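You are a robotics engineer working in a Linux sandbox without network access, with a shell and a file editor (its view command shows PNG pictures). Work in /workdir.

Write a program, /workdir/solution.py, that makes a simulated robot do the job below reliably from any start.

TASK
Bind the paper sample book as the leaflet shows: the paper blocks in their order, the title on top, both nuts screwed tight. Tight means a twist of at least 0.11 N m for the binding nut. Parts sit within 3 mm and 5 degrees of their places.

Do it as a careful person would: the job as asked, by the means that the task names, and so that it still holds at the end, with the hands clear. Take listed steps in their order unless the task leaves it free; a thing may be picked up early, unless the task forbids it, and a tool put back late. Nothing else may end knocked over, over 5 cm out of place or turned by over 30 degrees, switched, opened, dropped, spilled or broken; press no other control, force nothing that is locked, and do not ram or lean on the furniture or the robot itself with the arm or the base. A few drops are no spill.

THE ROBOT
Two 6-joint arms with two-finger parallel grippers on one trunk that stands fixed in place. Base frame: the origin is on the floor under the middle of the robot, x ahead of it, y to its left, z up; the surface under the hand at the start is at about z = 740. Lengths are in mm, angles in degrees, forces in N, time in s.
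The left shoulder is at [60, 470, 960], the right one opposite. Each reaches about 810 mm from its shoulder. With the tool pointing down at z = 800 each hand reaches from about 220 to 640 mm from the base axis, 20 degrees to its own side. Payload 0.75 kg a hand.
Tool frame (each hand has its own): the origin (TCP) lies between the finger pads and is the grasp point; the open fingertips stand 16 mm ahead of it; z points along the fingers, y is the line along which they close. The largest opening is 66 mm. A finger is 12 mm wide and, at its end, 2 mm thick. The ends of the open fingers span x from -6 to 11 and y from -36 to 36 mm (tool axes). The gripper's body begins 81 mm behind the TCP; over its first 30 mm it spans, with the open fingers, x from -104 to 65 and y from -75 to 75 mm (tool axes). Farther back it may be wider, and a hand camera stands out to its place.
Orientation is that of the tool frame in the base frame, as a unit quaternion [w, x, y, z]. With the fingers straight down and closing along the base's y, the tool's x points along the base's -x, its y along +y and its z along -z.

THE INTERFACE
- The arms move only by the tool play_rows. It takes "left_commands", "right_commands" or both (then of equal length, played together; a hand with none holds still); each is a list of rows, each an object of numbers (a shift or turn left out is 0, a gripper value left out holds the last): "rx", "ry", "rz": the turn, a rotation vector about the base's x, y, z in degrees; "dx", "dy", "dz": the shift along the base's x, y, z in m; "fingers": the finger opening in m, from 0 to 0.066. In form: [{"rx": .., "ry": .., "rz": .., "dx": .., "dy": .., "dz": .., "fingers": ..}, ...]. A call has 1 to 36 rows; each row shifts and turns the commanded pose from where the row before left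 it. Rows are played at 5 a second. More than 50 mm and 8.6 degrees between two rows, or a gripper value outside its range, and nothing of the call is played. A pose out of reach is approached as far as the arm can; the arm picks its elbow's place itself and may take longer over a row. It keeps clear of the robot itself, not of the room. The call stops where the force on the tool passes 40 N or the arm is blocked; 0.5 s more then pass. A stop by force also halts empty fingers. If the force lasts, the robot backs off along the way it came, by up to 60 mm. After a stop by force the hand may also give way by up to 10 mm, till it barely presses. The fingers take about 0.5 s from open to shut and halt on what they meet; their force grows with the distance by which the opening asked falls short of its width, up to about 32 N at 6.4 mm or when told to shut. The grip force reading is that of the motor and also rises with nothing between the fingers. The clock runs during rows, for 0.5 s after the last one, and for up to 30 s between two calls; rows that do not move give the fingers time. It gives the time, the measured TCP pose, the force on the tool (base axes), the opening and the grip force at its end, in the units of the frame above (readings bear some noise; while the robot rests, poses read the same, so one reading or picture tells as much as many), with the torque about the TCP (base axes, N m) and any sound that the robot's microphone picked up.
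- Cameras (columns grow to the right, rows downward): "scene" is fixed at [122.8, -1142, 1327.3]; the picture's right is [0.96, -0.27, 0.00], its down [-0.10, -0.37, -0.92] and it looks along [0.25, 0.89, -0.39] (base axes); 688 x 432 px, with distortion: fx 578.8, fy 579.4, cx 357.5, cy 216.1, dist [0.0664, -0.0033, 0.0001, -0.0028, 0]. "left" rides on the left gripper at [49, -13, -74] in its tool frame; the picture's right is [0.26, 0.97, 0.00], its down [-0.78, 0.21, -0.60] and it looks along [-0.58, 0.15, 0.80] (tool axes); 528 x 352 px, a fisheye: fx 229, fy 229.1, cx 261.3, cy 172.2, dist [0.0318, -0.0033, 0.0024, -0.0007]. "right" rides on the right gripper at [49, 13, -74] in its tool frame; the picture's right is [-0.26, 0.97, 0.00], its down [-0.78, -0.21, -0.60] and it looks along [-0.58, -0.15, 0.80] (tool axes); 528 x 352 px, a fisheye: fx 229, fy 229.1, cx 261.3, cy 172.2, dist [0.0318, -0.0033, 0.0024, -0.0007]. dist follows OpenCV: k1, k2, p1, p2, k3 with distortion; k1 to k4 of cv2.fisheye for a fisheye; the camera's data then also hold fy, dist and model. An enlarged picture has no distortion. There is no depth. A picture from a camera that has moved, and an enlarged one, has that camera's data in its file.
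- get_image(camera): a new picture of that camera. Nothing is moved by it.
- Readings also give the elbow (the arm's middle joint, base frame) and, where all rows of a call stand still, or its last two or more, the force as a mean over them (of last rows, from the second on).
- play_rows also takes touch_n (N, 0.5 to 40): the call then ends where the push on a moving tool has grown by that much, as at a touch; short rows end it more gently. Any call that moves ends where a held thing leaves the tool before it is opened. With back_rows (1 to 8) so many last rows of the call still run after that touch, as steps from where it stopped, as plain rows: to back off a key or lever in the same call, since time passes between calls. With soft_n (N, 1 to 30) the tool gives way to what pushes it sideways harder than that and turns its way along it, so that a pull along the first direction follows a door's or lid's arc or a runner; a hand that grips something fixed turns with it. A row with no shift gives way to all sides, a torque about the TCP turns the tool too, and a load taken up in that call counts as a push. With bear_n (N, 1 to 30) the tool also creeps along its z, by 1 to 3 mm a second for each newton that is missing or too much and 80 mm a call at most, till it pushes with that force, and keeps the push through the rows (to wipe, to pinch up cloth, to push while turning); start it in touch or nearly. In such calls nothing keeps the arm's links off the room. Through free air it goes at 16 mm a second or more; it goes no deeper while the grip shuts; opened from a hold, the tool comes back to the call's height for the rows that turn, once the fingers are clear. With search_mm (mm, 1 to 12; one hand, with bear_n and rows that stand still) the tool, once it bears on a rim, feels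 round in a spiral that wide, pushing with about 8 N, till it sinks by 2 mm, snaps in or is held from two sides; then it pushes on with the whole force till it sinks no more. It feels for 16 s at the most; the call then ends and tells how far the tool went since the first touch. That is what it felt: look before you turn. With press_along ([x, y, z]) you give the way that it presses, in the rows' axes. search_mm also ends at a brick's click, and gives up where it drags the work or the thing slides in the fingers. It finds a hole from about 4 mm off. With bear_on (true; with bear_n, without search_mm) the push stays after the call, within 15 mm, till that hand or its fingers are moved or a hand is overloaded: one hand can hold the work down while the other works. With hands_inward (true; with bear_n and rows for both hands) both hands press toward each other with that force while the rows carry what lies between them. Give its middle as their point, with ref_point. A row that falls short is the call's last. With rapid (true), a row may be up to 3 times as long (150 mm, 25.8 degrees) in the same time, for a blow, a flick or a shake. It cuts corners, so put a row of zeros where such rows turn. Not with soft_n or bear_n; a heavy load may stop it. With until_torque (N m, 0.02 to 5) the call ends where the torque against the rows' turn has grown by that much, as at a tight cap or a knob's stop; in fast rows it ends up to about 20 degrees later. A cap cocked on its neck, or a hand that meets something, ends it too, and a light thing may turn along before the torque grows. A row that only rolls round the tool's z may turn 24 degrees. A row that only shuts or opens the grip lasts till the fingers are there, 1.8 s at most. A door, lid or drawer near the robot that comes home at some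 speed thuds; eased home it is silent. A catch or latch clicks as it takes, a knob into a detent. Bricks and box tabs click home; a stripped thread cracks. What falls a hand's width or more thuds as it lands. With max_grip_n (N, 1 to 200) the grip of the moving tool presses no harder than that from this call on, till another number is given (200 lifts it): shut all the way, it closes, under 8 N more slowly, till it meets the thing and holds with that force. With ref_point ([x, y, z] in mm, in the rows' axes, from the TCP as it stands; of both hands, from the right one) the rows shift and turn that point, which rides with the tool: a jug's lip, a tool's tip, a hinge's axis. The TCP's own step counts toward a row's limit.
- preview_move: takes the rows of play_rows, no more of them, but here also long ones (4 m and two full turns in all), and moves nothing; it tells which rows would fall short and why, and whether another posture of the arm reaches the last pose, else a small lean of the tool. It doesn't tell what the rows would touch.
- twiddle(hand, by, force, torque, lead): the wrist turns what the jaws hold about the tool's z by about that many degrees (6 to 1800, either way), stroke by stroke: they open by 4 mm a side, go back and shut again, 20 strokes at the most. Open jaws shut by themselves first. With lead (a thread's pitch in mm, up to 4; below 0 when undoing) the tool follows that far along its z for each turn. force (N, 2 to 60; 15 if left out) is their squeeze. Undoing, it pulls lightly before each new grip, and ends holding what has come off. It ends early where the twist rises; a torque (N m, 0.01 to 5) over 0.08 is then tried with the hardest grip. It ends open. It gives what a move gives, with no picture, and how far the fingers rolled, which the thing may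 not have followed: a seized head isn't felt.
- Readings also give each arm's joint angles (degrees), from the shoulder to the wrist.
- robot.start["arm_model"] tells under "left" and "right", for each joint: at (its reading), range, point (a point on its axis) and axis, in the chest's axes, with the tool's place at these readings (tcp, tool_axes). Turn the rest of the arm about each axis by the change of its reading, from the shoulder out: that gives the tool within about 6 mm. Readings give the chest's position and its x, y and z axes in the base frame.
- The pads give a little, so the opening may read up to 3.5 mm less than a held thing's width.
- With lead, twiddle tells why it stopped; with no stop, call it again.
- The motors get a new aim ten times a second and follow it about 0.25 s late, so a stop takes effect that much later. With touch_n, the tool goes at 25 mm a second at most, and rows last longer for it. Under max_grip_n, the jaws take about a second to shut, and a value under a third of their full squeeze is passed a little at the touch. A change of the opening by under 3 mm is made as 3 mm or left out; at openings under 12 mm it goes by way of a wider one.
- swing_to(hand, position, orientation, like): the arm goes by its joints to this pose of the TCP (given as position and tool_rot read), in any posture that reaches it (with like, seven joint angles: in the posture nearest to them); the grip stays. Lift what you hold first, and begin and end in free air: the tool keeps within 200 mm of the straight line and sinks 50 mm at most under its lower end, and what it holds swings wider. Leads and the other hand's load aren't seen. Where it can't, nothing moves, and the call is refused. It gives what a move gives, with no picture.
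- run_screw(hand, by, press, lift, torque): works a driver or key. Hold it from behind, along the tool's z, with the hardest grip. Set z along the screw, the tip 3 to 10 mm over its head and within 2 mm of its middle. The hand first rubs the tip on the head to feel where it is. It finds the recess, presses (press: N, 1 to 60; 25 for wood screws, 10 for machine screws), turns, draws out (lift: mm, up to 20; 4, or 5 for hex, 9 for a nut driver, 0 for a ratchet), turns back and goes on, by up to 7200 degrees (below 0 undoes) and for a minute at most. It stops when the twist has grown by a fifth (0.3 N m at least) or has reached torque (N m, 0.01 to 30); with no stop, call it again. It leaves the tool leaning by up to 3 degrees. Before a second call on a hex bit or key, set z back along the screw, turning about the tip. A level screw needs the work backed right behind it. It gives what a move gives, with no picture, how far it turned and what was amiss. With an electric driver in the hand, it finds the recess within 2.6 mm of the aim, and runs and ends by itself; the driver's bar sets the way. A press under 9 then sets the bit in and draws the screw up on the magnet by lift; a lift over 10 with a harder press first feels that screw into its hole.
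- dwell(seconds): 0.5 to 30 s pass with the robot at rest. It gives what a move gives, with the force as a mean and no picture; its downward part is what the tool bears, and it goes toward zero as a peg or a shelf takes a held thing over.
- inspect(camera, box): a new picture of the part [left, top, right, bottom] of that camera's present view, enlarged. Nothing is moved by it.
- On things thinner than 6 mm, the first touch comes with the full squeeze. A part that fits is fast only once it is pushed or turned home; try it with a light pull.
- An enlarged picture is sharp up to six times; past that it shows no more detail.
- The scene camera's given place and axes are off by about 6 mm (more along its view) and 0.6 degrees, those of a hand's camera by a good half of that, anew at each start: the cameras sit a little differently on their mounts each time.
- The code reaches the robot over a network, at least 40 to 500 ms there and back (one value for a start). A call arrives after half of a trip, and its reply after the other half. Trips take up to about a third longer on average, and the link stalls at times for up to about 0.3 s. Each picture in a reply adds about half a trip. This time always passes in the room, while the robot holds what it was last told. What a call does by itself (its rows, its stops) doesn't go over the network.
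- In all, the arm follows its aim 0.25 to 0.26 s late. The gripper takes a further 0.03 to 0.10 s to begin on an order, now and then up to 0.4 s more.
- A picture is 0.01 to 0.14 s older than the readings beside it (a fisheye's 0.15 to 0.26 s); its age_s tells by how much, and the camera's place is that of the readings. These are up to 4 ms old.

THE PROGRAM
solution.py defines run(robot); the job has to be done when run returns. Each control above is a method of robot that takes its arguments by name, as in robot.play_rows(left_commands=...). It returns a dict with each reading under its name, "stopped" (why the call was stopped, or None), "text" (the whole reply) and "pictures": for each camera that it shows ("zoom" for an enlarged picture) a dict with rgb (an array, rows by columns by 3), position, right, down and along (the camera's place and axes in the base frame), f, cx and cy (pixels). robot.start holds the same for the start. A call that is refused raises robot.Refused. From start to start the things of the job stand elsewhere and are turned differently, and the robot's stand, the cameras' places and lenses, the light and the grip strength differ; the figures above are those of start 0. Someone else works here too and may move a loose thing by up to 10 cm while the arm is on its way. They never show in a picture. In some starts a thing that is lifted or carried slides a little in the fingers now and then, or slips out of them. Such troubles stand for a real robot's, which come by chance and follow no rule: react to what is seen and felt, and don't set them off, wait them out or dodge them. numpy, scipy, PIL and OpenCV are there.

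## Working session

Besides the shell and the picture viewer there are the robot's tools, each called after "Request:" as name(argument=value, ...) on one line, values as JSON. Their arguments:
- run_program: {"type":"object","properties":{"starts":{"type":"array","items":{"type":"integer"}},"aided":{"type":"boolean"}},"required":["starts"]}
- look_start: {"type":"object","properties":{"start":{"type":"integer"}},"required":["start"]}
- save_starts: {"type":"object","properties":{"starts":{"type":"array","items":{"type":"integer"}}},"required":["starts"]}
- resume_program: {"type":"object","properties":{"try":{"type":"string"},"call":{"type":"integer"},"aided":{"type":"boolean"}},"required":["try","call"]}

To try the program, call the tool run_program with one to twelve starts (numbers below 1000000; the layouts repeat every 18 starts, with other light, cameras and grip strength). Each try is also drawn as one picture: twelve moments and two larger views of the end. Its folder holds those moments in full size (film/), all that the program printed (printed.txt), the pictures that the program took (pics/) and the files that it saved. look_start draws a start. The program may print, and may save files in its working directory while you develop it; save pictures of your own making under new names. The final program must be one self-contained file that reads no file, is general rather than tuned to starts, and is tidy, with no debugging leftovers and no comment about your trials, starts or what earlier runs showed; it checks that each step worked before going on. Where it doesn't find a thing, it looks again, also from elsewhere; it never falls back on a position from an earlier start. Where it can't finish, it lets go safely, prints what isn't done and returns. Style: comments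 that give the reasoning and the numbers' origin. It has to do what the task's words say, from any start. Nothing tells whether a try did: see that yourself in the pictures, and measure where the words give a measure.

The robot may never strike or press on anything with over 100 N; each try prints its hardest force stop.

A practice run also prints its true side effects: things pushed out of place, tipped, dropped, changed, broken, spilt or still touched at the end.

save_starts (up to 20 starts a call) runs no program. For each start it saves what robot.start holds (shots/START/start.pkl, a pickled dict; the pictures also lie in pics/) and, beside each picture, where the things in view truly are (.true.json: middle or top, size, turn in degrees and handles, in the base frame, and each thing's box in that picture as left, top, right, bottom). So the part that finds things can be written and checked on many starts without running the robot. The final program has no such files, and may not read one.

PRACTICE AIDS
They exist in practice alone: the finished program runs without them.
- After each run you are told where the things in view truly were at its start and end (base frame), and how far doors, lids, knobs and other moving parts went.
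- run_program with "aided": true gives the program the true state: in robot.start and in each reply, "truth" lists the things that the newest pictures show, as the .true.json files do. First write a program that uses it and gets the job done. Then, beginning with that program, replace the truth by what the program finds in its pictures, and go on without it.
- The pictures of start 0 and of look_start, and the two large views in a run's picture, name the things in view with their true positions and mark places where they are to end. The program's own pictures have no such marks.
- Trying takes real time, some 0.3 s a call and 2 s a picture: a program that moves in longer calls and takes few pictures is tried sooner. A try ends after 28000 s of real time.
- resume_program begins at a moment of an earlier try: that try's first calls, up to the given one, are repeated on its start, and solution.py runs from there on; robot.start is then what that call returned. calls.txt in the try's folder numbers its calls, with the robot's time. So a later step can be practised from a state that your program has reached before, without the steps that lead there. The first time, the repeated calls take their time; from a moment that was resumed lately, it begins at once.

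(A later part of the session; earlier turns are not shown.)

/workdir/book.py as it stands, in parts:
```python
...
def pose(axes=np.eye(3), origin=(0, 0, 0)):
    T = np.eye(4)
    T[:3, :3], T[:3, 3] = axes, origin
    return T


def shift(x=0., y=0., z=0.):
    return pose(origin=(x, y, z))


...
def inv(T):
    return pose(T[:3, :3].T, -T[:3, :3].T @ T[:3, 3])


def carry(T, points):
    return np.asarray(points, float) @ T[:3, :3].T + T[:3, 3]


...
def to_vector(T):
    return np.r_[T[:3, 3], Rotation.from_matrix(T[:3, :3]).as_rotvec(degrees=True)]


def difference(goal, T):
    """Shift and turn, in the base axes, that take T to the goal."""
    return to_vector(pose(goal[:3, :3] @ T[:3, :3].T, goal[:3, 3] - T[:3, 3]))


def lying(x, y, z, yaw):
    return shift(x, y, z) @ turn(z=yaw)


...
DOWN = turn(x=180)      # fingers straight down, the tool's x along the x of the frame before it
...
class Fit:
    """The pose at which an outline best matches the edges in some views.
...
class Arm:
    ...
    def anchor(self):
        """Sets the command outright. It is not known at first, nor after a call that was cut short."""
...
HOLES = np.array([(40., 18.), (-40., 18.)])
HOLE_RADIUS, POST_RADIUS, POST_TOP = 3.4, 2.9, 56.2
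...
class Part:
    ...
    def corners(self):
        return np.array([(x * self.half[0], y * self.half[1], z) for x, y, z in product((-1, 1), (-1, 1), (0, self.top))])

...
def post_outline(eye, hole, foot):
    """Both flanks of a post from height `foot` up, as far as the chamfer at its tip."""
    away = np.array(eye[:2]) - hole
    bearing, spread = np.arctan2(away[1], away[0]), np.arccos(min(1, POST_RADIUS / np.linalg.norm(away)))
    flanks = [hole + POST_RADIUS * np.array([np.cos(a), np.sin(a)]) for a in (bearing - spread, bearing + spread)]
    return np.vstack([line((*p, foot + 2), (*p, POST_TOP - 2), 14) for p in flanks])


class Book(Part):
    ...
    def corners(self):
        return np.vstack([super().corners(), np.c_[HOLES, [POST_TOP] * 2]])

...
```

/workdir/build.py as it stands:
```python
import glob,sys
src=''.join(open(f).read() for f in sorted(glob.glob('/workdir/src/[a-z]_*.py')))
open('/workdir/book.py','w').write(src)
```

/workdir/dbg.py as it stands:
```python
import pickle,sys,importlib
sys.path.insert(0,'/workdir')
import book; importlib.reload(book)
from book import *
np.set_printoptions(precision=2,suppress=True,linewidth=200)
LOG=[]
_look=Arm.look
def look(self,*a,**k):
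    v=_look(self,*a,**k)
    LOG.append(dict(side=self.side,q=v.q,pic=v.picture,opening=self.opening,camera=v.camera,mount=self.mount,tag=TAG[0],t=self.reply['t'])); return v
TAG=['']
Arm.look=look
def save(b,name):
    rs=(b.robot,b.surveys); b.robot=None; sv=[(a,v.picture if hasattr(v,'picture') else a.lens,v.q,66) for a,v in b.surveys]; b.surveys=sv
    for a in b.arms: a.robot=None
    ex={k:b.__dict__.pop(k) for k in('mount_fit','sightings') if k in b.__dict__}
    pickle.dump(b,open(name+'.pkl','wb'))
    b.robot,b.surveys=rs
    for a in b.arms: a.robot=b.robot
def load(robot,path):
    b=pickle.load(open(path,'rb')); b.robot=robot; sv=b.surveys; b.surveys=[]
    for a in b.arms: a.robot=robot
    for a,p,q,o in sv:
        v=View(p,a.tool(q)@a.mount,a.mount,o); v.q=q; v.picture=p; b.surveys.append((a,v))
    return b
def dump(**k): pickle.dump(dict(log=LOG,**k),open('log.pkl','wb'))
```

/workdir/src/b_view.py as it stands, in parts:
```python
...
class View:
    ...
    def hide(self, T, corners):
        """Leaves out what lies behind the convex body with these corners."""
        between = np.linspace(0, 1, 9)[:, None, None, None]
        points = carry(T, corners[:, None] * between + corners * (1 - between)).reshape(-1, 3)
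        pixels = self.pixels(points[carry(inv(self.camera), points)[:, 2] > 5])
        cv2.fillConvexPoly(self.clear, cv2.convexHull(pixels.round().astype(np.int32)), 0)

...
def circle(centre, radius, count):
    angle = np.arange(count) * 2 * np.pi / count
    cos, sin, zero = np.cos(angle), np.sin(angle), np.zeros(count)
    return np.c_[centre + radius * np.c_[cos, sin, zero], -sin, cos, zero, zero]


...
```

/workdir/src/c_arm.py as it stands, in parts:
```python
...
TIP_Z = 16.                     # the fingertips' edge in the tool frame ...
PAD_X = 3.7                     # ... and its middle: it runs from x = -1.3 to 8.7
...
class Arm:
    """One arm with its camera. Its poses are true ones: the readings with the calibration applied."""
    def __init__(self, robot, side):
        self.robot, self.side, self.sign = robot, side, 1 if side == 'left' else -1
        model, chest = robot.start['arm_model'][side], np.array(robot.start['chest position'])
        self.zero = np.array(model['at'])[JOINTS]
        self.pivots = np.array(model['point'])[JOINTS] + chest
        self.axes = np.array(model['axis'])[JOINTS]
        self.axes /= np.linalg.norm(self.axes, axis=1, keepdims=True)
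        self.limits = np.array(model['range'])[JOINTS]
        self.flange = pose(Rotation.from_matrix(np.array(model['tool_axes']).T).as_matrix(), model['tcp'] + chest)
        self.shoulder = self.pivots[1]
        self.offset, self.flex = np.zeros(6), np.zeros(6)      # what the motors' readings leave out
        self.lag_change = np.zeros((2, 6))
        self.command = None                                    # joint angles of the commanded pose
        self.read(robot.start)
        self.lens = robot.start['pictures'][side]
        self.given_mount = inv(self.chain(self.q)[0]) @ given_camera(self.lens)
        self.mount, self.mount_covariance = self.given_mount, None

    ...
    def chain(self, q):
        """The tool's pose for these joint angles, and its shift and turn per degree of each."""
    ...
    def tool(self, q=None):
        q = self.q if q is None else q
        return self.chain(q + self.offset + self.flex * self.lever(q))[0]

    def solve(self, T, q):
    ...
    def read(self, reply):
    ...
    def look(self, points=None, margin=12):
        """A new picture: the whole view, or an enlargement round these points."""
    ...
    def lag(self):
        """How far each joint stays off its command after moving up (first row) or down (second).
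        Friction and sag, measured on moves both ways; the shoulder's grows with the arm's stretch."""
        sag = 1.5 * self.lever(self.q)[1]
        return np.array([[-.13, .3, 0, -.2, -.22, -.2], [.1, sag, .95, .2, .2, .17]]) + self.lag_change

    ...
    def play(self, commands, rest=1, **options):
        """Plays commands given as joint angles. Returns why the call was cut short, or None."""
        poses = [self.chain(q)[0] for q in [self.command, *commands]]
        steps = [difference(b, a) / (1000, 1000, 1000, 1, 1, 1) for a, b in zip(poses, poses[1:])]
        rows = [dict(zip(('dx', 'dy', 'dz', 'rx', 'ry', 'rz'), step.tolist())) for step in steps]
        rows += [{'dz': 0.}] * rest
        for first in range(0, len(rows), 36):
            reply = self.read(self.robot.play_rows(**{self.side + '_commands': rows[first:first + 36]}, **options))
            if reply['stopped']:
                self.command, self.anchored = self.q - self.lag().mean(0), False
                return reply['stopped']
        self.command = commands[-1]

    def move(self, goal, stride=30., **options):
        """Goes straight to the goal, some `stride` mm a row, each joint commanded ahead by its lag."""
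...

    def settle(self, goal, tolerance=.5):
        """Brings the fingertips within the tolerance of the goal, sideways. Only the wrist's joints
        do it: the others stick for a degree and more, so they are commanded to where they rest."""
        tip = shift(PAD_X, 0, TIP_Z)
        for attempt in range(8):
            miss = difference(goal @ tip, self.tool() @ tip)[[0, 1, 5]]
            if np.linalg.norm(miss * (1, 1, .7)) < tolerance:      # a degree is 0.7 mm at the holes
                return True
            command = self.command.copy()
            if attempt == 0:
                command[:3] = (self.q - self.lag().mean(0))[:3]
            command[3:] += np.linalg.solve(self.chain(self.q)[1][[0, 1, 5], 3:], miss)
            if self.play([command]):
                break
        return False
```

View /workdir/view/a.png

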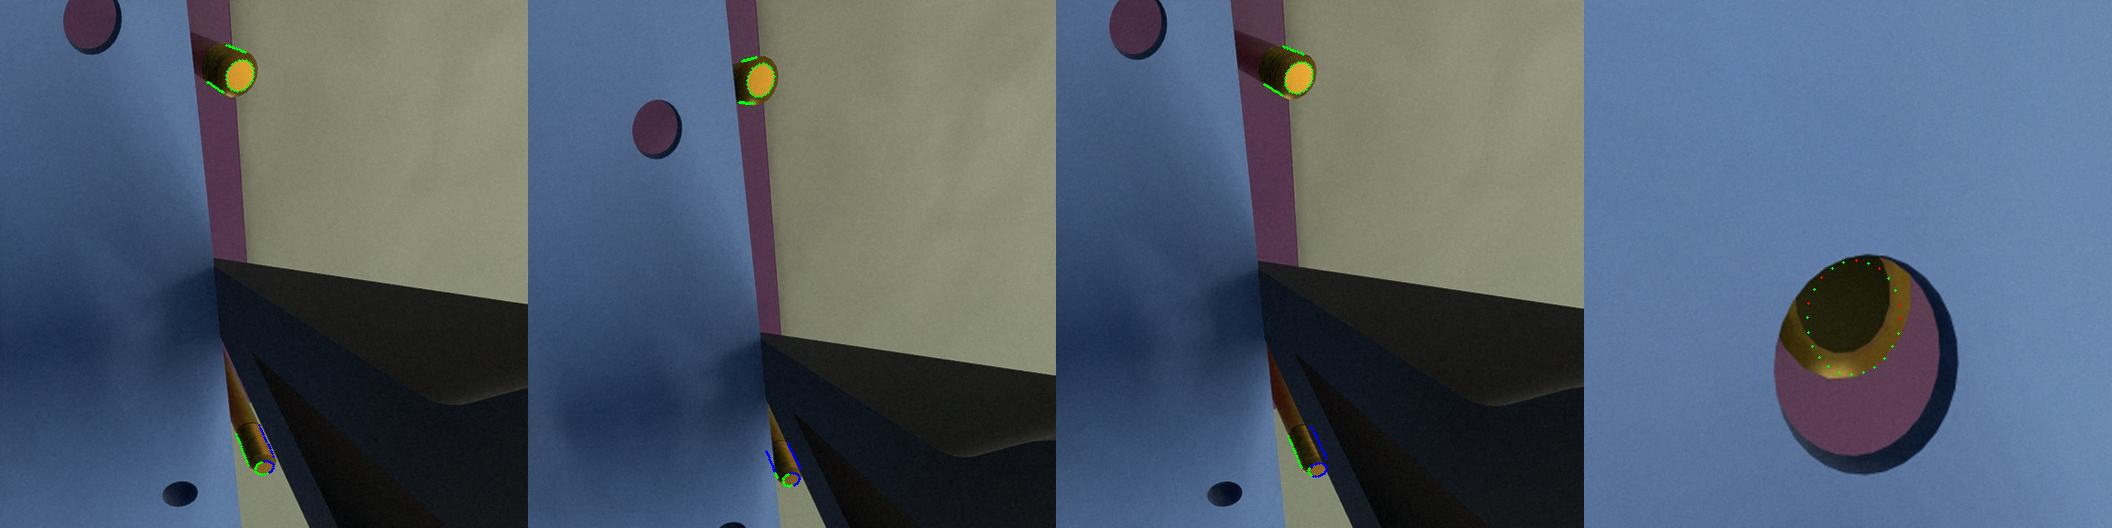

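```bash
cd /workdir && tail -1 runs/013_start4/calls.txt && python - <<'E'
s=open('src/c_arm.py').read()
a=s.index("    def settle(self")
s=s[:a]+'''    def miss(self, goal):
        """What the fingertips lack of the goal: x, y, z and yaw."""
        tip = shift(PAD_X, 0, TIP_Z)
        return difference(goal @ tip, self.tool() @ tip)[[0, 1, 2, 5]]

    def nudge(self, miss):
        """A small step, made by the wrist and, for height alone, the shoulder. The other joints stick
        for a degree and more, so they are commanded to the middle of that play and stay put."""
        joints, parts = ([1, 3, 4, 5], [0, 1, 2, 3]) if miss[2] else ([3, 4, 5], [0, 1, 3])
        step = np.zeros(6)
        step[joints] = np.linalg.solve(self.chain(self.q)[1][[0, 1, 2, 5]][np.ix_(parts, joints)], miss[parts])
        up, down = self.lag()
        ways = np.sign(step) * (abs(step) > .04)
        command = self.q + step - (up + down) / 2 - ways * (up - down) / 2
        # A joint that goes on as it last went has taken up its play already.
        command = np.where(ways == self.ways, self.command + step, command)
        stopped = self.play([command])
        self.ways = ways
        return stopped

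    def settle(self, goal, tolerance=.5):
        """Brings the fingertips within the tolerance of the goal, sideways."""
        for attempt in range(8):
            miss = self.miss(goal) * (1, 1, 0, 1)
            if np.linalg.norm(miss * (1, 1, 0, .7)) < tolerance:      # a degree is 0.7 mm at the holes
                return True
            if self.nudge(miss):
                break
        return False
'''
s=s.replace("        rows += [{'dz': 0.}] * rest\n","        rows += [{'dz': 0.}] * rest\n        self.ways = np.full(6, np.nan)\n")
s=s.replace("        self.read(robot.start)\n","        self.ways = np.full(6, np.nan)                         # which way each was last nudged\n        self.read(robot.start)\n")
open('src/c_arm.py','w').write(s)
s=open('dbg.py').read()
s=s.replace("def save(b,name):","""PLAY=[]
_play=Arm.play
def play(self,c,*a,**k):
    q0=self.q.copy(); r=_play(self,c,*a,**k)
    PLAY.append(dict(side=self.side,q0=q0,q=self.q.copy(),qc=c[-1].copy(),n=len(c),tag=TAG[0],stopped=r,F=self.reply[self.side+'_wrist_force'],M=self.reply[self.side+'_wrist_torque'],t=self.reply['t'])); return r
Arm.play=play
def save(b,name):""").replace("dict(log=LOG,","dict(log=LOG,play=PLAY,")
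open('dbg.py','w').write(s)
E
python build.py; cat > solution.py <<'E'
import sys; sys.path.insert(0,'/workdir')
from dbg import *
def tips(eye): return np.vstack([post_outline(eye,h,POST_TOP-16) for h in HOLES]+[circle((*h,POST_TOP),2,24) for h in HOLES])
def run(robot):
  try:
    b=load(robot,'/workdir/runs/013_start4/over.pkl'); L,R=b.arms; bk=b.book; p=b.layers[0]; grip=b.grip
    for a in b.arms: a.read(robot.start); a.ways=np.full(6,np.nan)
    for trial in range(6):
        TAG[0]='look%d'%trial
        R.move(bk.pose@shift(0,0,POST_TOP+8)@grip)
        T=bk.pose@shift(-15,-20,POST_TOP+8)@grip; R.move(T); R.settle(T,1.2)
        held=R.tool()@inv(grip); v=R.look(carry(held,p.corners()))
        f=Fit(v,R.tool()@inv(grip),p.outline,(4,2,3,3,5,2),3); d=to_vector(inv(R.tool()@inv(grip))@f.pose); grip=inv(f.pose)@R.tool()
        v=R.look(carry(bk.pose,np.c_[HOLES,[POST_TOP]*2]),20); v.hide(R.tool()@inv(grip),p.corners())
        g=Fit(v,bk.pose,tips,(5,5,2,.3,.3,2),4); print('held %.2f'%f.share,d,'tips %.2f %.2f'%(g.share,g.visible.mean()),to_vector(inv(bk.pose)@g.pose)[[0,1,2,5]]); bk.pose=g.pose
        TAG[0]='thread%d'%trial
        T=bk.pose@shift(0,0,POST_TOP)@grip; R.move(shift(z=4)@T); out=[]
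        for i in range(16):
            m=R.miss(T); lat=np.linalg.norm(m*(1,1,0,.7)); out.append('%.1f,%.1f,%.1f'%(m[0],m[1],-m[2]))
            if -m[2]<-5: break
            m[2]=-1.5 if lat<.7 or -m[2]<-1.5 or -m[2]>3.5 else 0
            R.nudge(m)
        print('   ',' | '.join(out))
    TAG[0]='down'
    R.move(bk.pose@shift(0,0,POST_TOP+8)@grip); R.settle(bk.pose@shift(0,0,POST_TOP+8)@grip); b.grip=grip
    robot.dwell(seconds=.5); save(b,'over')
  finally: dump(start=robot.start)
E
```

```text
127 199.2 s dwell
```

Request:
resume_program(try="013_start4", call=127)

```text
start 4: the program ran to its end; ended at 323 s after 127 calls; force stops 0; side effects: book blue is still touched; picture: runs/014_start4/film.png
truly, at the start (base frame, mm): back cover middle [412.0, 30.0, 768.0], turned -102.0 degrees; blue paper block middle [399.0, -279.0, 760.0], turned -90.0 degrees; green paper block middle [305.0, 299.0, 760.0], turned -84.0 degrees; yellow paper block middle [494.0, 320.0, 760.0], turned -87.0 degrees; pink paper block middle [304.0, -281.0, 760.0], turned -90.0 degrees; white paper block middle [399.0, 309.0, 760.0], turned -84.0 degrees; front cover middle [494.0, -277.0, 757.0], turned -92.0 degrees; binding nut middle [479.0, 193.0, 753.0], turned 4.0 degrees; binding nut middle [330.0, -154.0, 753.0], turned 28.0 degrees; cover board middle [389.0, -269.0, 748.0], turned -89.0 degrees; paper board middle [390.0, 298.0, 748.0], turned -84.0 degrees; sample book leaflet middle [701.0, -46.0, 873.0], turned -82.0 degrees
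truly, at the end (base frame, mm): back cover middle [361.0, 32.0, 768.0], turned -100.0 degrees; blue paper block middle [354.0, 16.0, 817.0], turned -88.0 degrees; green paper block middle [305.0, 299.0, 760.0], turned -84.0 degrees; yellow paper block middle [494.0, 320.0, 760.0], turned -87.0 degrees; pink paper block middle [304.0, -281.0, 760.0], turned -90.0 degrees; white paper block middle [399.0, 309.0, 760.0], turned -84.0 degrees; front cover middle [494.0, -277.0, 757.0], turned -92.0 degrees; binding nut middle [479.0, 193.0, 753.0], turned 4.0 degrees; binding nut middle [330.0, -154.0, 753.0], turned 28.0 degrees; paper board middle [390.0, 298.0, 748.0], turned -84.0 degrees; cover board middle [389.0, -269.0, 748.0], turned -89.0 degrees; sample book leaflet middle [701.0, -46.0, 873.0], turned -82.0 degrees
held 1.00 [-0.59  0.   -0.47 -0.06  0.47 -0.05] tips 0.68 0.73 [0.3  1.04 0.1  0.3 ]
    -0.4,-0.2,4.3 | 1.5,0.1,1.3 | 0.0,-0.7,3.1 | 0.9,1.6,3.3 | 0.7,0.5,5.5 | 0.2,0.4,1.4 | 0.3,0.2,0.2 | -0.2,0.0,-1.2 | -0.7,-1.0,-2.0 | 1.4,2.1,-3.2 | 1.4,1.7,-3.9 | 0.5,0.5,-6.8
held 0.28 [-0.91 -0.23  0.47  1.44  1.61 -0.47] tips 0.08 0.68 [-0.46 -1.58 -0.07  0.2 ]
    0.3,-1.1,5.0 | -0.1,0.4,4.5 | 0.5,1.2,4.3 | 0.4,1.0,4.3 | 0.1,-1.0,4.3 | 0.9,1.1,3.1 | 0.9,1.8,3.3 | -0.1,-0.5,5.2 | 1.6,2.4,1.6 | 1.8,2.9,1.2 | 0.8,1.1,0.7 | -0.2,-0.6,0.9 | 0.9,1.4,-0.3 | 1.2,1.8,-0.5 | 1.3,1.9,-0.3 | -0.0,0.1,-0.2
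held 1.00 [ 0.64  0.34  0.85 -0.71  0.83  0.51] tips 0.18 0.68 [ 0.2  -0.57  0.08 -0.17]
    0.5,-2.1,2.7 | -0.5,-0.8,5.5 | 0.4,0.2,3.1 | 1.0,0.4,1.7 | 0.3,0.5,1.6 | -0.4,-0.9,0.4 | 1.8,3.4,1.3 | 2.8,2.1,1.0 | -0.6,0.6,0.8 | 0.3,-1.1,0.5 | 2.6,3.5,0.9 | 1.6,2.1,0.7 | -0.5,0.7,-0.0 | -0.5,0.3,0.0 | -0.9,-0.6,-0.0 | 2.3,3.2,0.3
held 0.75 [-0.03 -0.23  1.44 -0.84  1.29 -0.33] tips 0.17 0.66 [ 0.25 -1.19  0.12 -0.52]
    -0.1,-0.1,2.7 | -0.1,-0.2,1.9 | -0.1,-0.3,1.9 | -0.2,-0.5,1.7 | 1.0,1.2,1.5 | 1.0,1.3,1.5 | -0.3,0.1,1.3 | -0.8,-0.7,1.1 | 1.5,1.2,1.3 | 1.5,1.4,1.4 | 1.3,1.5,1.5 | -0.2,0.1,1.2 | -0.5,-0.2,0.8 | 0.6,1.5,1.0 | 1.3,2.0,1.2 | 1.4,2.0,1.2
held 1.00 [-0.19  0.26 -0.93  0.94  1.38  0.24] tips 0.19 0.45 [-0.21 -1.48 -0.51 -0.11]
    -0.5,-3.7,4.7 | -0.2,-2.8,4.6 | 0.1,-0.6,4.4 | 1.1,0.9,4.4 | 1.2,1.1,4.3 | 1.1,1.1,4.2 | 0.8,1.0,4.1 | -0.8,-0.5,3.9 | 1.6,3.9,3.9 | 1.8,4.1,4.2 | 0.6,2.9,2.1 | -0.9,-0.1,1.9 | 2.5,3.7,2.3 | 2.6,3.9,2.3 | 1.6,2.1,2.0 | 0.2,0.6,2.0
held 1.00 [ 0.04  0.23 -1.26  2.64  1.02 -0.19] tips 0.16 0.59 [ 2.26 -0.87  0.57 -1.44]
    -1.9,-2.1,3.5 | -1.5,-3.2,10.9 | 0.8,0.7,0.6 | 3.7,5.6,-1.5 | 2.9,3.3,-4.5 | 2.5,-1.6,-14.2
```

```bash
cd /workdir
cat > d9.py <<'E'
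from dev import *
P=pickle.load(open('runs/014_start4/log.pkl','rb'))['play']
np.set_printoptions(formatter={'float':lambda x:'%5.2f'%x})
print(P[0]['q'])
for i in list(range(1,20))+list(range(63,76)):
    p=P[i]; print(p['tag'][:1],p['n'],'dqc',p['qc']-P[i-1]['qc'],'dq',p['q']-p['q0'],'lag',p['q']-p['qc'],'%.1f'%(p['t']-P[i-1]['t']))
E
OMP_NUM_THREADS=1 timeout 100 python d9.py
```

```text
[56.62 53.80 48.77  4.17 78.59 147.22]
l 2 dqc [ 2.74  0.96 -2.17 -0.43  0.74  2.74] dq [ 2.83 -0.12 -1.32 -0.28  0.27  2.79] lag [ 0.19  1.84 -0.24  0.24  0.45  0.05] 1.2
l 1 dqc [ 0.20  0.62 -0.71 -0.95  1.84  0.58] dq [ 0.02  0.03 -0.09 -1.04  1.32  0.59] lag [ 0.00  1.25  0.39  0.16 -0.07  0.06] 1.1
t 2 dqc [-2.96  0.73  2.62  1.06 -2.54 -3.76] dq [-2.85  0.98 -0.16  0.87 -0.44 -3.39] lag [ 0.09  1.07 -1.56 -0.21  1.58  0.42] 1.6
t 1 dqc [ 0.10  0.92 -2.04  0.04  1.61 -0.03] dq [ 0.04  0.43 -0.26  0.24  0.36 -0.31] lag [ 0.03  0.58  0.21 -0.01  0.34  0.14] 1.1
t 1 dqc [ 0.00 -0.64  0.00 -0.55 -0.11  0.43] dq [ 0.00  0.13 -0.60 -0.21  0.32  0.40] lag [ 0.03  1.35 -0.39  0.33  0.77  0.10] 1.0
t 1 dqc [ 0.00  0.00  0.00 -0.12  1.14 -0.35] dq [-0.01 -0.03  0.01 -0.14  0.62 -0.03] lag [ 0.02  1.32 -0.38  0.31  0.25  0.42] 1.0
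t 1 dqc [ 0.00  0.00  0.00  0.57 -0.46 -0.31] dq [ 0.05  0.01 -0.46 -0.01  0.30 -0.17] lag [ 0.08  1.33 -0.83 -0.26  1.02  0.56] 1.0
t 1 dqc [ 0.00  1.17  0.00 -0.56 -0.32 -0.04] dq [-0.02  0.34  0.14 -0.05 -0.51 -0.20] lag [ 0.05  0.50 -0.70  0.25  0.83  0.40] 1.1
t 1 dqc [ 0.00  0.15  0.00  0.27 -0.23  0.73] dq [ 0.02  0.19 -0.13  0.02 -0.00  0.19] lag [ 0.07  0.53 -0.83 -0.01  1.06 -0.14] 1.0
t 1 dqc [ 0.00  0.15  0.00 -0.26 -0.19 -0.15] dq [ 0.01  0.23 -0.18 -0.11 -0.04  0.01] lag [ 0.08  0.62 -1.00  0.13  1.21  0.02] 1.0
t 1 dqc [ 0.00  0.15  0.00  0.38 -0.09 -0.02] dq [-0.09  0.02  0.12  0.25 -0.47  0.00] lag [-0.00  0.49 -0.88  0.01  0.83  0.04] 1.1
t 1 dqc [ 0.00  0.16  0.00  0.03  1.28 -0.26] dq [ 0.01  0.17 -0.11 -0.01  1.00 -0.11] lag [ 0.01  0.51 -0.99 -0.03  0.55  0.19] 1.0
t 1 dqc [ 0.00  0.14  0.00  0.01 -0.48 -0.07] dq [ 0.00  0.13 -0.11  0.05 -0.02 -0.00] lag [ 0.01  0.50 -1.11  0.01  1.00  0.26] 1.0
t 1 dqc [ 0.00  0.14  0.00 -0.25 -0.74 -0.06] dq [ 0.02  0.22  0.14 -0.09 -0.75  0.13] lag [ 0.03  0.58 -0.97  0.18  0.99  0.45] 1.0
l 1 dqc [-0.02 -4.46  1.81  0.32 -0.89  0.12] dq [ 0.00 -1.89  1.38 -0.01 -0.81 -0.00] lag [ 0.06  3.15 -1.41 -0.16  1.07  0.33] 1.1
l 2 dqc [ 2.65  0.58 -1.32 -0.02  0.58  2.88] dq [ 2.65 -0.10 -0.67 -0.00  0.49  2.47] lag [ 0.06  2.47 -0.75 -0.14  0.97 -0.07] 1.2
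l 1 dqc [ 0.08  1.26 -1.23 -0.84  1.37  0.31] dq [ 0.00 -0.03 -0.39 -0.59  0.86  0.53] lag [-0.01  1.19  0.08  0.11  0.45  0.14] 1.0
t 2 dqc [-2.83  2.53 -2.47  1.27  2.12 -3.96] dq [-2.67  2.07 -2.64  1.22  2.00 -3.90] lag [ 0.14  0.34  0.66 -0.07 -0.08  0.18] 1.7
t 1 dqc [ 0.16  0.19  0.18 -0.53  0.25  0.44] dq [ 0.02  0.42 -0.72 -0.37  0.89  0.11] lag [ 0.00  0.57 -0.24  0.10  0.56 -0.16] 1.1
t 2 dqc [-2.62 -0.17  1.98  0.51 -1.61 -1.73] dq [-2.64  0.64  0.96  0.73 -1.45 -1.85] lag [ 0.01  1.75 -1.16  0.03  1.08  0.29] 1.6
t 1 dqc [ 0.03  1.60 -1.64  0.04  0.82 -0.16] dq [ 0.02  0.12 -0.08 -0.05 -0.00 -0.03] lag [ 0.00  0.27  0.40 -0.06  0.26  0.42] 1.0
t 1 dqc [ 0.00  0.15  0.00  0.01 -0.05 -0.23] dq [ 0.00  0.02 -0.04  0.00  0.01  0.00] lag [ 0.01  0.14  0.36 -0.06  0.32  0.65] 1.1
t 1 dqc [ 0.00  0.15  0.00 -0.01  0.30 -0.22] dq [ 0.01  0.40 -0.75 -0.02  0.57 -0.26] lag [ 0.02  0.39 -0.39 -0.08  0.58  0.62] 1.0
t 1 dqc [ 0.00  0.15  0.00 -0.02  0.85  0.67] dq [ 0.06  0.18 -0.29 -0.14  0.79  0.01] lag [ 0.09  0.42 -0.68 -0.20  0.52 -0.04] 1.0
t 1 dqc [ 0.00 -0.80  0.00 -0.45 -0.13  0.23] dq [-0.02  0.08 -0.15  0.07  0.15  0.39] lag [ 0.06  1.30 -0.84  0.32  0.81  0.11] 1.0
t 1 dqc [ 0.00  0.00  0.00 -0.05 -0.48 -0.41] dq [ 0.05  0.04 -0.07 -0.27 -0.42 -0.09] lag [ 0.11  1.35 -0.90  0.10  0.87  0.43] 1.1
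t 1 dqc [ 0.00  1.20  0.00  0.39 -0.07 -0.17] dq [ 0.03 -0.01  0.05 -0.08 -0.28 -0.11] lag [ 0.14  0.14 -0.86 -0.37  0.66  0.49] 1.0
t 1 dqc [ 0.00 -1.08  0.00  0.09  1.16  0.51] dq [-0.05  0.43 -0.86  0.39  1.46  0.14] lag [ 0.09  1.66 -1.71 -0.07  0.95  0.11] 1.1
t 1 dqc [ 0.00  0.00  0.00 -0.44  0.24 -0.34] dq [ 0.04 -0.00 -0.01 -0.11  0.08 -0.06] lag [ 0.13  1.65 -1.72  0.26  0.79  0.39] 1.0
t 1 dqc [ 0.00  0.00  0.00 -0.16 -0.57 -0.17] dq [ 0.08 -0.00 -0.00 -0.29 -0.01 -0.16] lag [ 0.21  1.65 -1.72  0.13  1.35  0.41] 1.0
t 1 dqc [ 0.00  0.00  0.00 -0.09 -0.55  0.71] dq [-0.00  0.03 -0.02 -0.14 -0.51  0.36] lag [ 0.21  1.68 -1.74  0.08  1.39  0.06] 1.0
t 1 dqc [ 0.00  1.53  0.00  0.35 -0.10 -0.35] dq [-0.03  0.23 -0.38  0.05  0.18 -0.02] lag [ 0.18  0.38 -2.12 -0.22  1.67  0.39] 1.1
```

```bash
cd /workdir && cat > solution.py <<'E'
import sys; sys.path.insert(0,'/workdir')
from dbg import *
def run(robot):
  X=[]
  try:
    b=load(robot,'/workdir/runs/011_start4/cal.pkl'); L,R=b.arms
    for a in b.arms: a.read(robot.start)
    def rec(tag,r):
        R.read(r); X.append(dict(tag=tag,q=R.q.copy(),qc=R.command.copy(),F=r['right_wrist_force'],M=r['right_wrist_torque'],t=r['t'],text=r['text']))
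    for name,P in(('near',(330,-120,860)),('far',(372,12,860))):
        R.move(lying(*P,90)@DOWN); R.anchor(); rec(name+'anchor',R.reply)
        for i in range(4): rec(name+'zero',robot.play_rows(right_commands=[{'dz':0.}]*2))
        for i in range(16): rec(name+'tiny',robot.play_rows(right_commands=[{'dz':1e-5*(-1)**i}]))
        for i in range(12): rec(name+'tiny0',robot.play_rows(right_commands=[{'dz':1e-5*(-1)**i},{'dz':0.}]))
        for i in range(12): rec(name+'mm',robot.play_rows(right_commands=[{'dz':1e-3*(-1)**i},{'dz':0.}]))
        for i in range(12): rec(name+'roll',robot.play_rows(right_commands=[{'rz':1.*(-1)**i},{'dz':0.}]))
        for i in range(8): rec(name+'long',robot.play_rows(right_commands=[{'dz':1e-3},{'dz':-1e-3}]*4+[{'dz':0.}]*4))
        for i in range(8): R.anchor(); rec(name+'anch',R.reply)
    print(robot.preview_move(right_commands=[{'dz':1e-3}])['text'][:600])
  finally: dump(X=X)
E
cat > d10.py <<'E'
from dev import *
import glob
X=pickle.load(open(sorted(glob.glob('runs/*/log.pkl'))[-1],'rb'))['X']
R=pickle.load(open('runs/011_start4/cal.pkl','rb')).arms[1]
np.set_printoptions(formatter={'float':lambda x:'%5.2f'%x})
import itertools
for tag,g in itertools.groupby(X,key=lambda x:x['tag']):
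    g=list(g); lag=np.array([x['q']-x['qc'] for x in g]); 
    tau=np.array([np.degrees(R.chain(x['q'])[1][:3]).T@x['F']/1000+R.chain(x['q'])[1][3:].T@x['M'] for x in g])
    print(tag,'sd dq',np.diff(lag,axis=0).std(0) if len(g)>1 else '','tau sd',tau.std(0))
    if tag[-4:] in('iny0','armm','roll'): print('    j4',lag[:,4]); print('    j2',lag[:,2]); print('    t2',tau[:,2])
E
```

```text
(no output)
```

Request:
resume_program(try="011_start4", call=51)

```text
start 4: the program ran to its end; ended at 277 s after 150 calls; force stops 0; side effects: none; picture: runs/015_start4/film.png
truly, at the start (base frame, mm): back cover middle [412.0, 30.0, 768.0], turned -102.0 degrees; blue paper block middle [399.0, -279.0, 760.0], turned -90.0 degrees; green paper block middle [305.0, 299.0, 760.0], turned -84.0 degrees; yellow paper block middle [494.0, 320.0, 760.0], turned -87.0 degrees; pink paper block middle [304.0, -281.0, 760.0], turned -90.0 degrees; white paper block middle [399.0, 309.0, 760.0], turned -84.0 degrees; front cover middle [494.0, -277.0, 757.0], turned -92.0 degrees; binding nut middle [479.0, 193.0, 753.0], turned 4.0 degrees; binding nut middle [330.0, -154.0, 753.0], turned 28.0 degrees; cover board middle [389.0, -269.0, 748.0], turned -89.0 degrees; paper board middle [390.0, 298.0, 748.0], turned -84.0 degrees; sample book leaflet middle [701.0, -46.0, 873.0], turned -82.0 degrees
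truly, at the end (base frame, mm): back cover middle [412.0, 30.0, 768.0], turned -102.0 degrees; blue paper block middle [399.0, -279.0, 760.0], turned -90.0 degrees; green paper block middle [305.0, 299.0, 760.0], turned -84.0 degrees; yellow paper block middle [494.0, 320.0, 760.0], turned -87.0 degrees; pink paper block middle [304.0, -281.0, 760.0], turned -90.0 degrees; white paper block middle [399.0, 309.0, 760.0], turned -84.0 degrees; front cover middle [494.0, -277.0, 757.0], turned -92.0 degrees; binding nut middle [479.0, 193.0, 753.0], turned 4.0 degrees; binding nut middle [330.0, -154.0, 753.0], turned 28.0 degrees; paper board middle [390.0, 298.0, 748.0], turned -84.0 degrees; cover board middle [389.0, -269.0, 748.0], turned -89.0 degrees; sample book leaflet middle [701.0, -46.0, 873.0], turned -82.0 degrees
every row is in reach
```

```bash
cd /workdir && OMP_NUM_THREADS=1 timeout 100 python d10.py
```

```text
nearanchor sd dq  tau sd [ 0.00  0.00  0.00  0.00  0.00  0.00]
nearzero sd dq [ 0.02  0.00  0.01  0.03  0.01  0.02] tau sd [ 0.15  0.17  0.09  0.07  0.03  0.02]
neartiny sd dq [ 0.00  0.01  0.01  0.01  0.02  0.00] tau sd [ 0.14  0.21  0.19  0.07  0.08  0.02]
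neartiny0 sd dq [ 0.01  0.01  0.01  0.00  0.02  0.00] tau sd [ 0.29  0.26  0.22  0.12  0.07  0.02]
    j4 [-0.21 -0.21 -0.19 -0.19 -0.19 -0.24 -0.24 -0.24 -0.24 -0.24 -0.28 -0.27]
    j2 [ 0.54  0.54  0.55  0.55  0.55  0.58  0.58  0.57  0.57  0.57  0.59  0.59]
    t2 [-0.21 -0.26  0.10 -0.04 -0.45  0.24 -0.17  0.03  0.19 -0.25 -0.40 -0.29]
nearmm sd dq [ 0.01  0.01  0.02  0.01  0.02  0.01] tau sd [ 0.26  0.14  0.26  0.11  0.17  0.02]
    j4 [-0.27 -0.27 -0.27 -0.30 -0.26 -0.26 -0.27 -0.23 -0.23 -0.23 -0.23 -0.23]
    j2 [ 0.59  0.59  0.59  0.62  0.58  0.57  0.58  0.55  0.53  0.53  0.51  0.51]
    t2 [-0.17 -0.33 -0.31 -0.11  0.38  0.13  0.26  0.06  0.45  0.12  0.10 -0.36]
nearroll sd dq [ 0.01  0.01  0.02  0.04  0.04  0.65] tau sd [ 0.21  0.23  0.28  0.09  0.13  0.03]
    j4 [-0.22 -0.22 -0.20 -0.22 -0.17 -0.21 -0.20 -0.21 -0.20 -0.21 -0.10 -0.10]
    j2 [ 0.51  0.51  0.53  0.53  0.51  0.54  0.54  0.54  0.56  0.56  0.54  0.54]
    t2 [-0.05 -0.18  0.24  0.42 -0.05 -0.47 -0.10 -0.11 -0.19 -0.28  0.56  0.11]
nearlong sd dq [ 0.02  0.01  0.03  0.02  0.02  0.04] tau sd [ 0.24  0.16  0.35  0.10  0.22  0.02]
nearanch sd dq [ 0.02  0.02  0.02  0.01  0.21  0.01] tau sd [ 0.30  0.20  0.21  0.12  0.09  0.02]
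faranchor sd dq  tau sd [ 0.00  0.00  0.00  0.00  0.00  0.00]
farzero sd dq [ 0.00  0.00  0.00  0.00  0.00  0.00] tau sd [ 0.09  0.18  0.06  0.02  0.12  0.02]
fartiny sd dq [ 0.00  0.01  0.01  0.01  0.01  0.00] tau sd [ 0.28  0.25  0.21  0.09  0.14  0.03]
fartiny0 sd dq [ 0.00  0.01  0.02  0.00  0.01  0.00] tau sd [ 0.29  0.24  0.31  0.11  0.29  0.02]
    j4 [ 0.27  0.27  0.27  0.28  0.28  0.28  0.28  0.27  0.28  0.25  0.25  0.25]
    j2 [ 0.06  0.06  0.06  0.06  0.06  0.06  0.06  0.06  0.08  0.14  0.14  0.14]
    t2 [-0.40 -0.11  0.04 -0.13 -0.11 -0.17 -0.67 -0.58 -0.78 -1.01 -0.58 -0.58]
farmm sd dq [ 0.01  0.01  0.09  0.04  0.04  0.02] tau sd [ 0.42  0.62  0.71  0.15  0.45  0.02]
    j4 [ 0.35  0.35  0.35  0.37  0.38  0.38  0.36  0.41  0.40  0.39  0.38  0.28]
    j2 [ 0.12  0.12  0.11  0.05  0.05  0.04  0.07 -0.20 -0.21 -0.15 -0.12 -0.03]
    t2 [ 1.11  0.62  0.04 -0.32  0.67  0.29 -0.13  1.06 -0.37 -0.85 -0.51 -1.21]
farroll sd dq [ 0.01  0.01  0.16  0.08  0.16  0.60] tau sd [ 0.22  0.64  0.92  0.08  0.64  0.02]
    j4 [-0.15 -0.19 -0.21 -0.24 -0.22 -0.15  0.08 -0.14 -0.10 -0.18  0.23  0.12]
    j2 [ 0.35  0.59  0.61  0.76  0.75  0.71  0.66  0.64  0.64  0.66  0.22  0.22]
    t2 [-1.34 -0.05 -0.77 -1.07  0.22  0.73  0.94 -1.21  1.12 -0.85  1.25 -0.64]
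farlong sd dq [ 0.01  0.02  0.15  0.02  0.08  0.04] tau sd [ 0.22  0.57  0.75  0.06  0.49  0.02]
faranch sd dq [ 0.01  0.01  0.01  0.01  0.00  0.01] tau sd [ 0.20  0.38  0.27  0.07  0.17  0.03]
```

```bash
cd /workdir && ls && wc -l src/*.py
```

```text
__pycache__
an1.py
an10.py
an11.py
an12.py
an13.py
an14.py
an2.py
an3.py
an4.py
an5.py
an6.py
an7.py
an8.py
an9.py
book.py
build.py
col.py
d1.py
d10.py
d2.py
d3.py
d4.py
d5.py
d6.py
d7.py
d8.py
d9.py
dbg.py
dev.py
kin.py
mont.py
mounts.pkl
obs.pkl
pics
plot.py
runs
shots
solution.py
src
start0
t.py
view
vis.py
   69 src/a_geom.py
  162 src/b_view.py
  253 src/c_arm.py
  122 src/d_parts.py
  140 src/e_bench.py
  746 total
```

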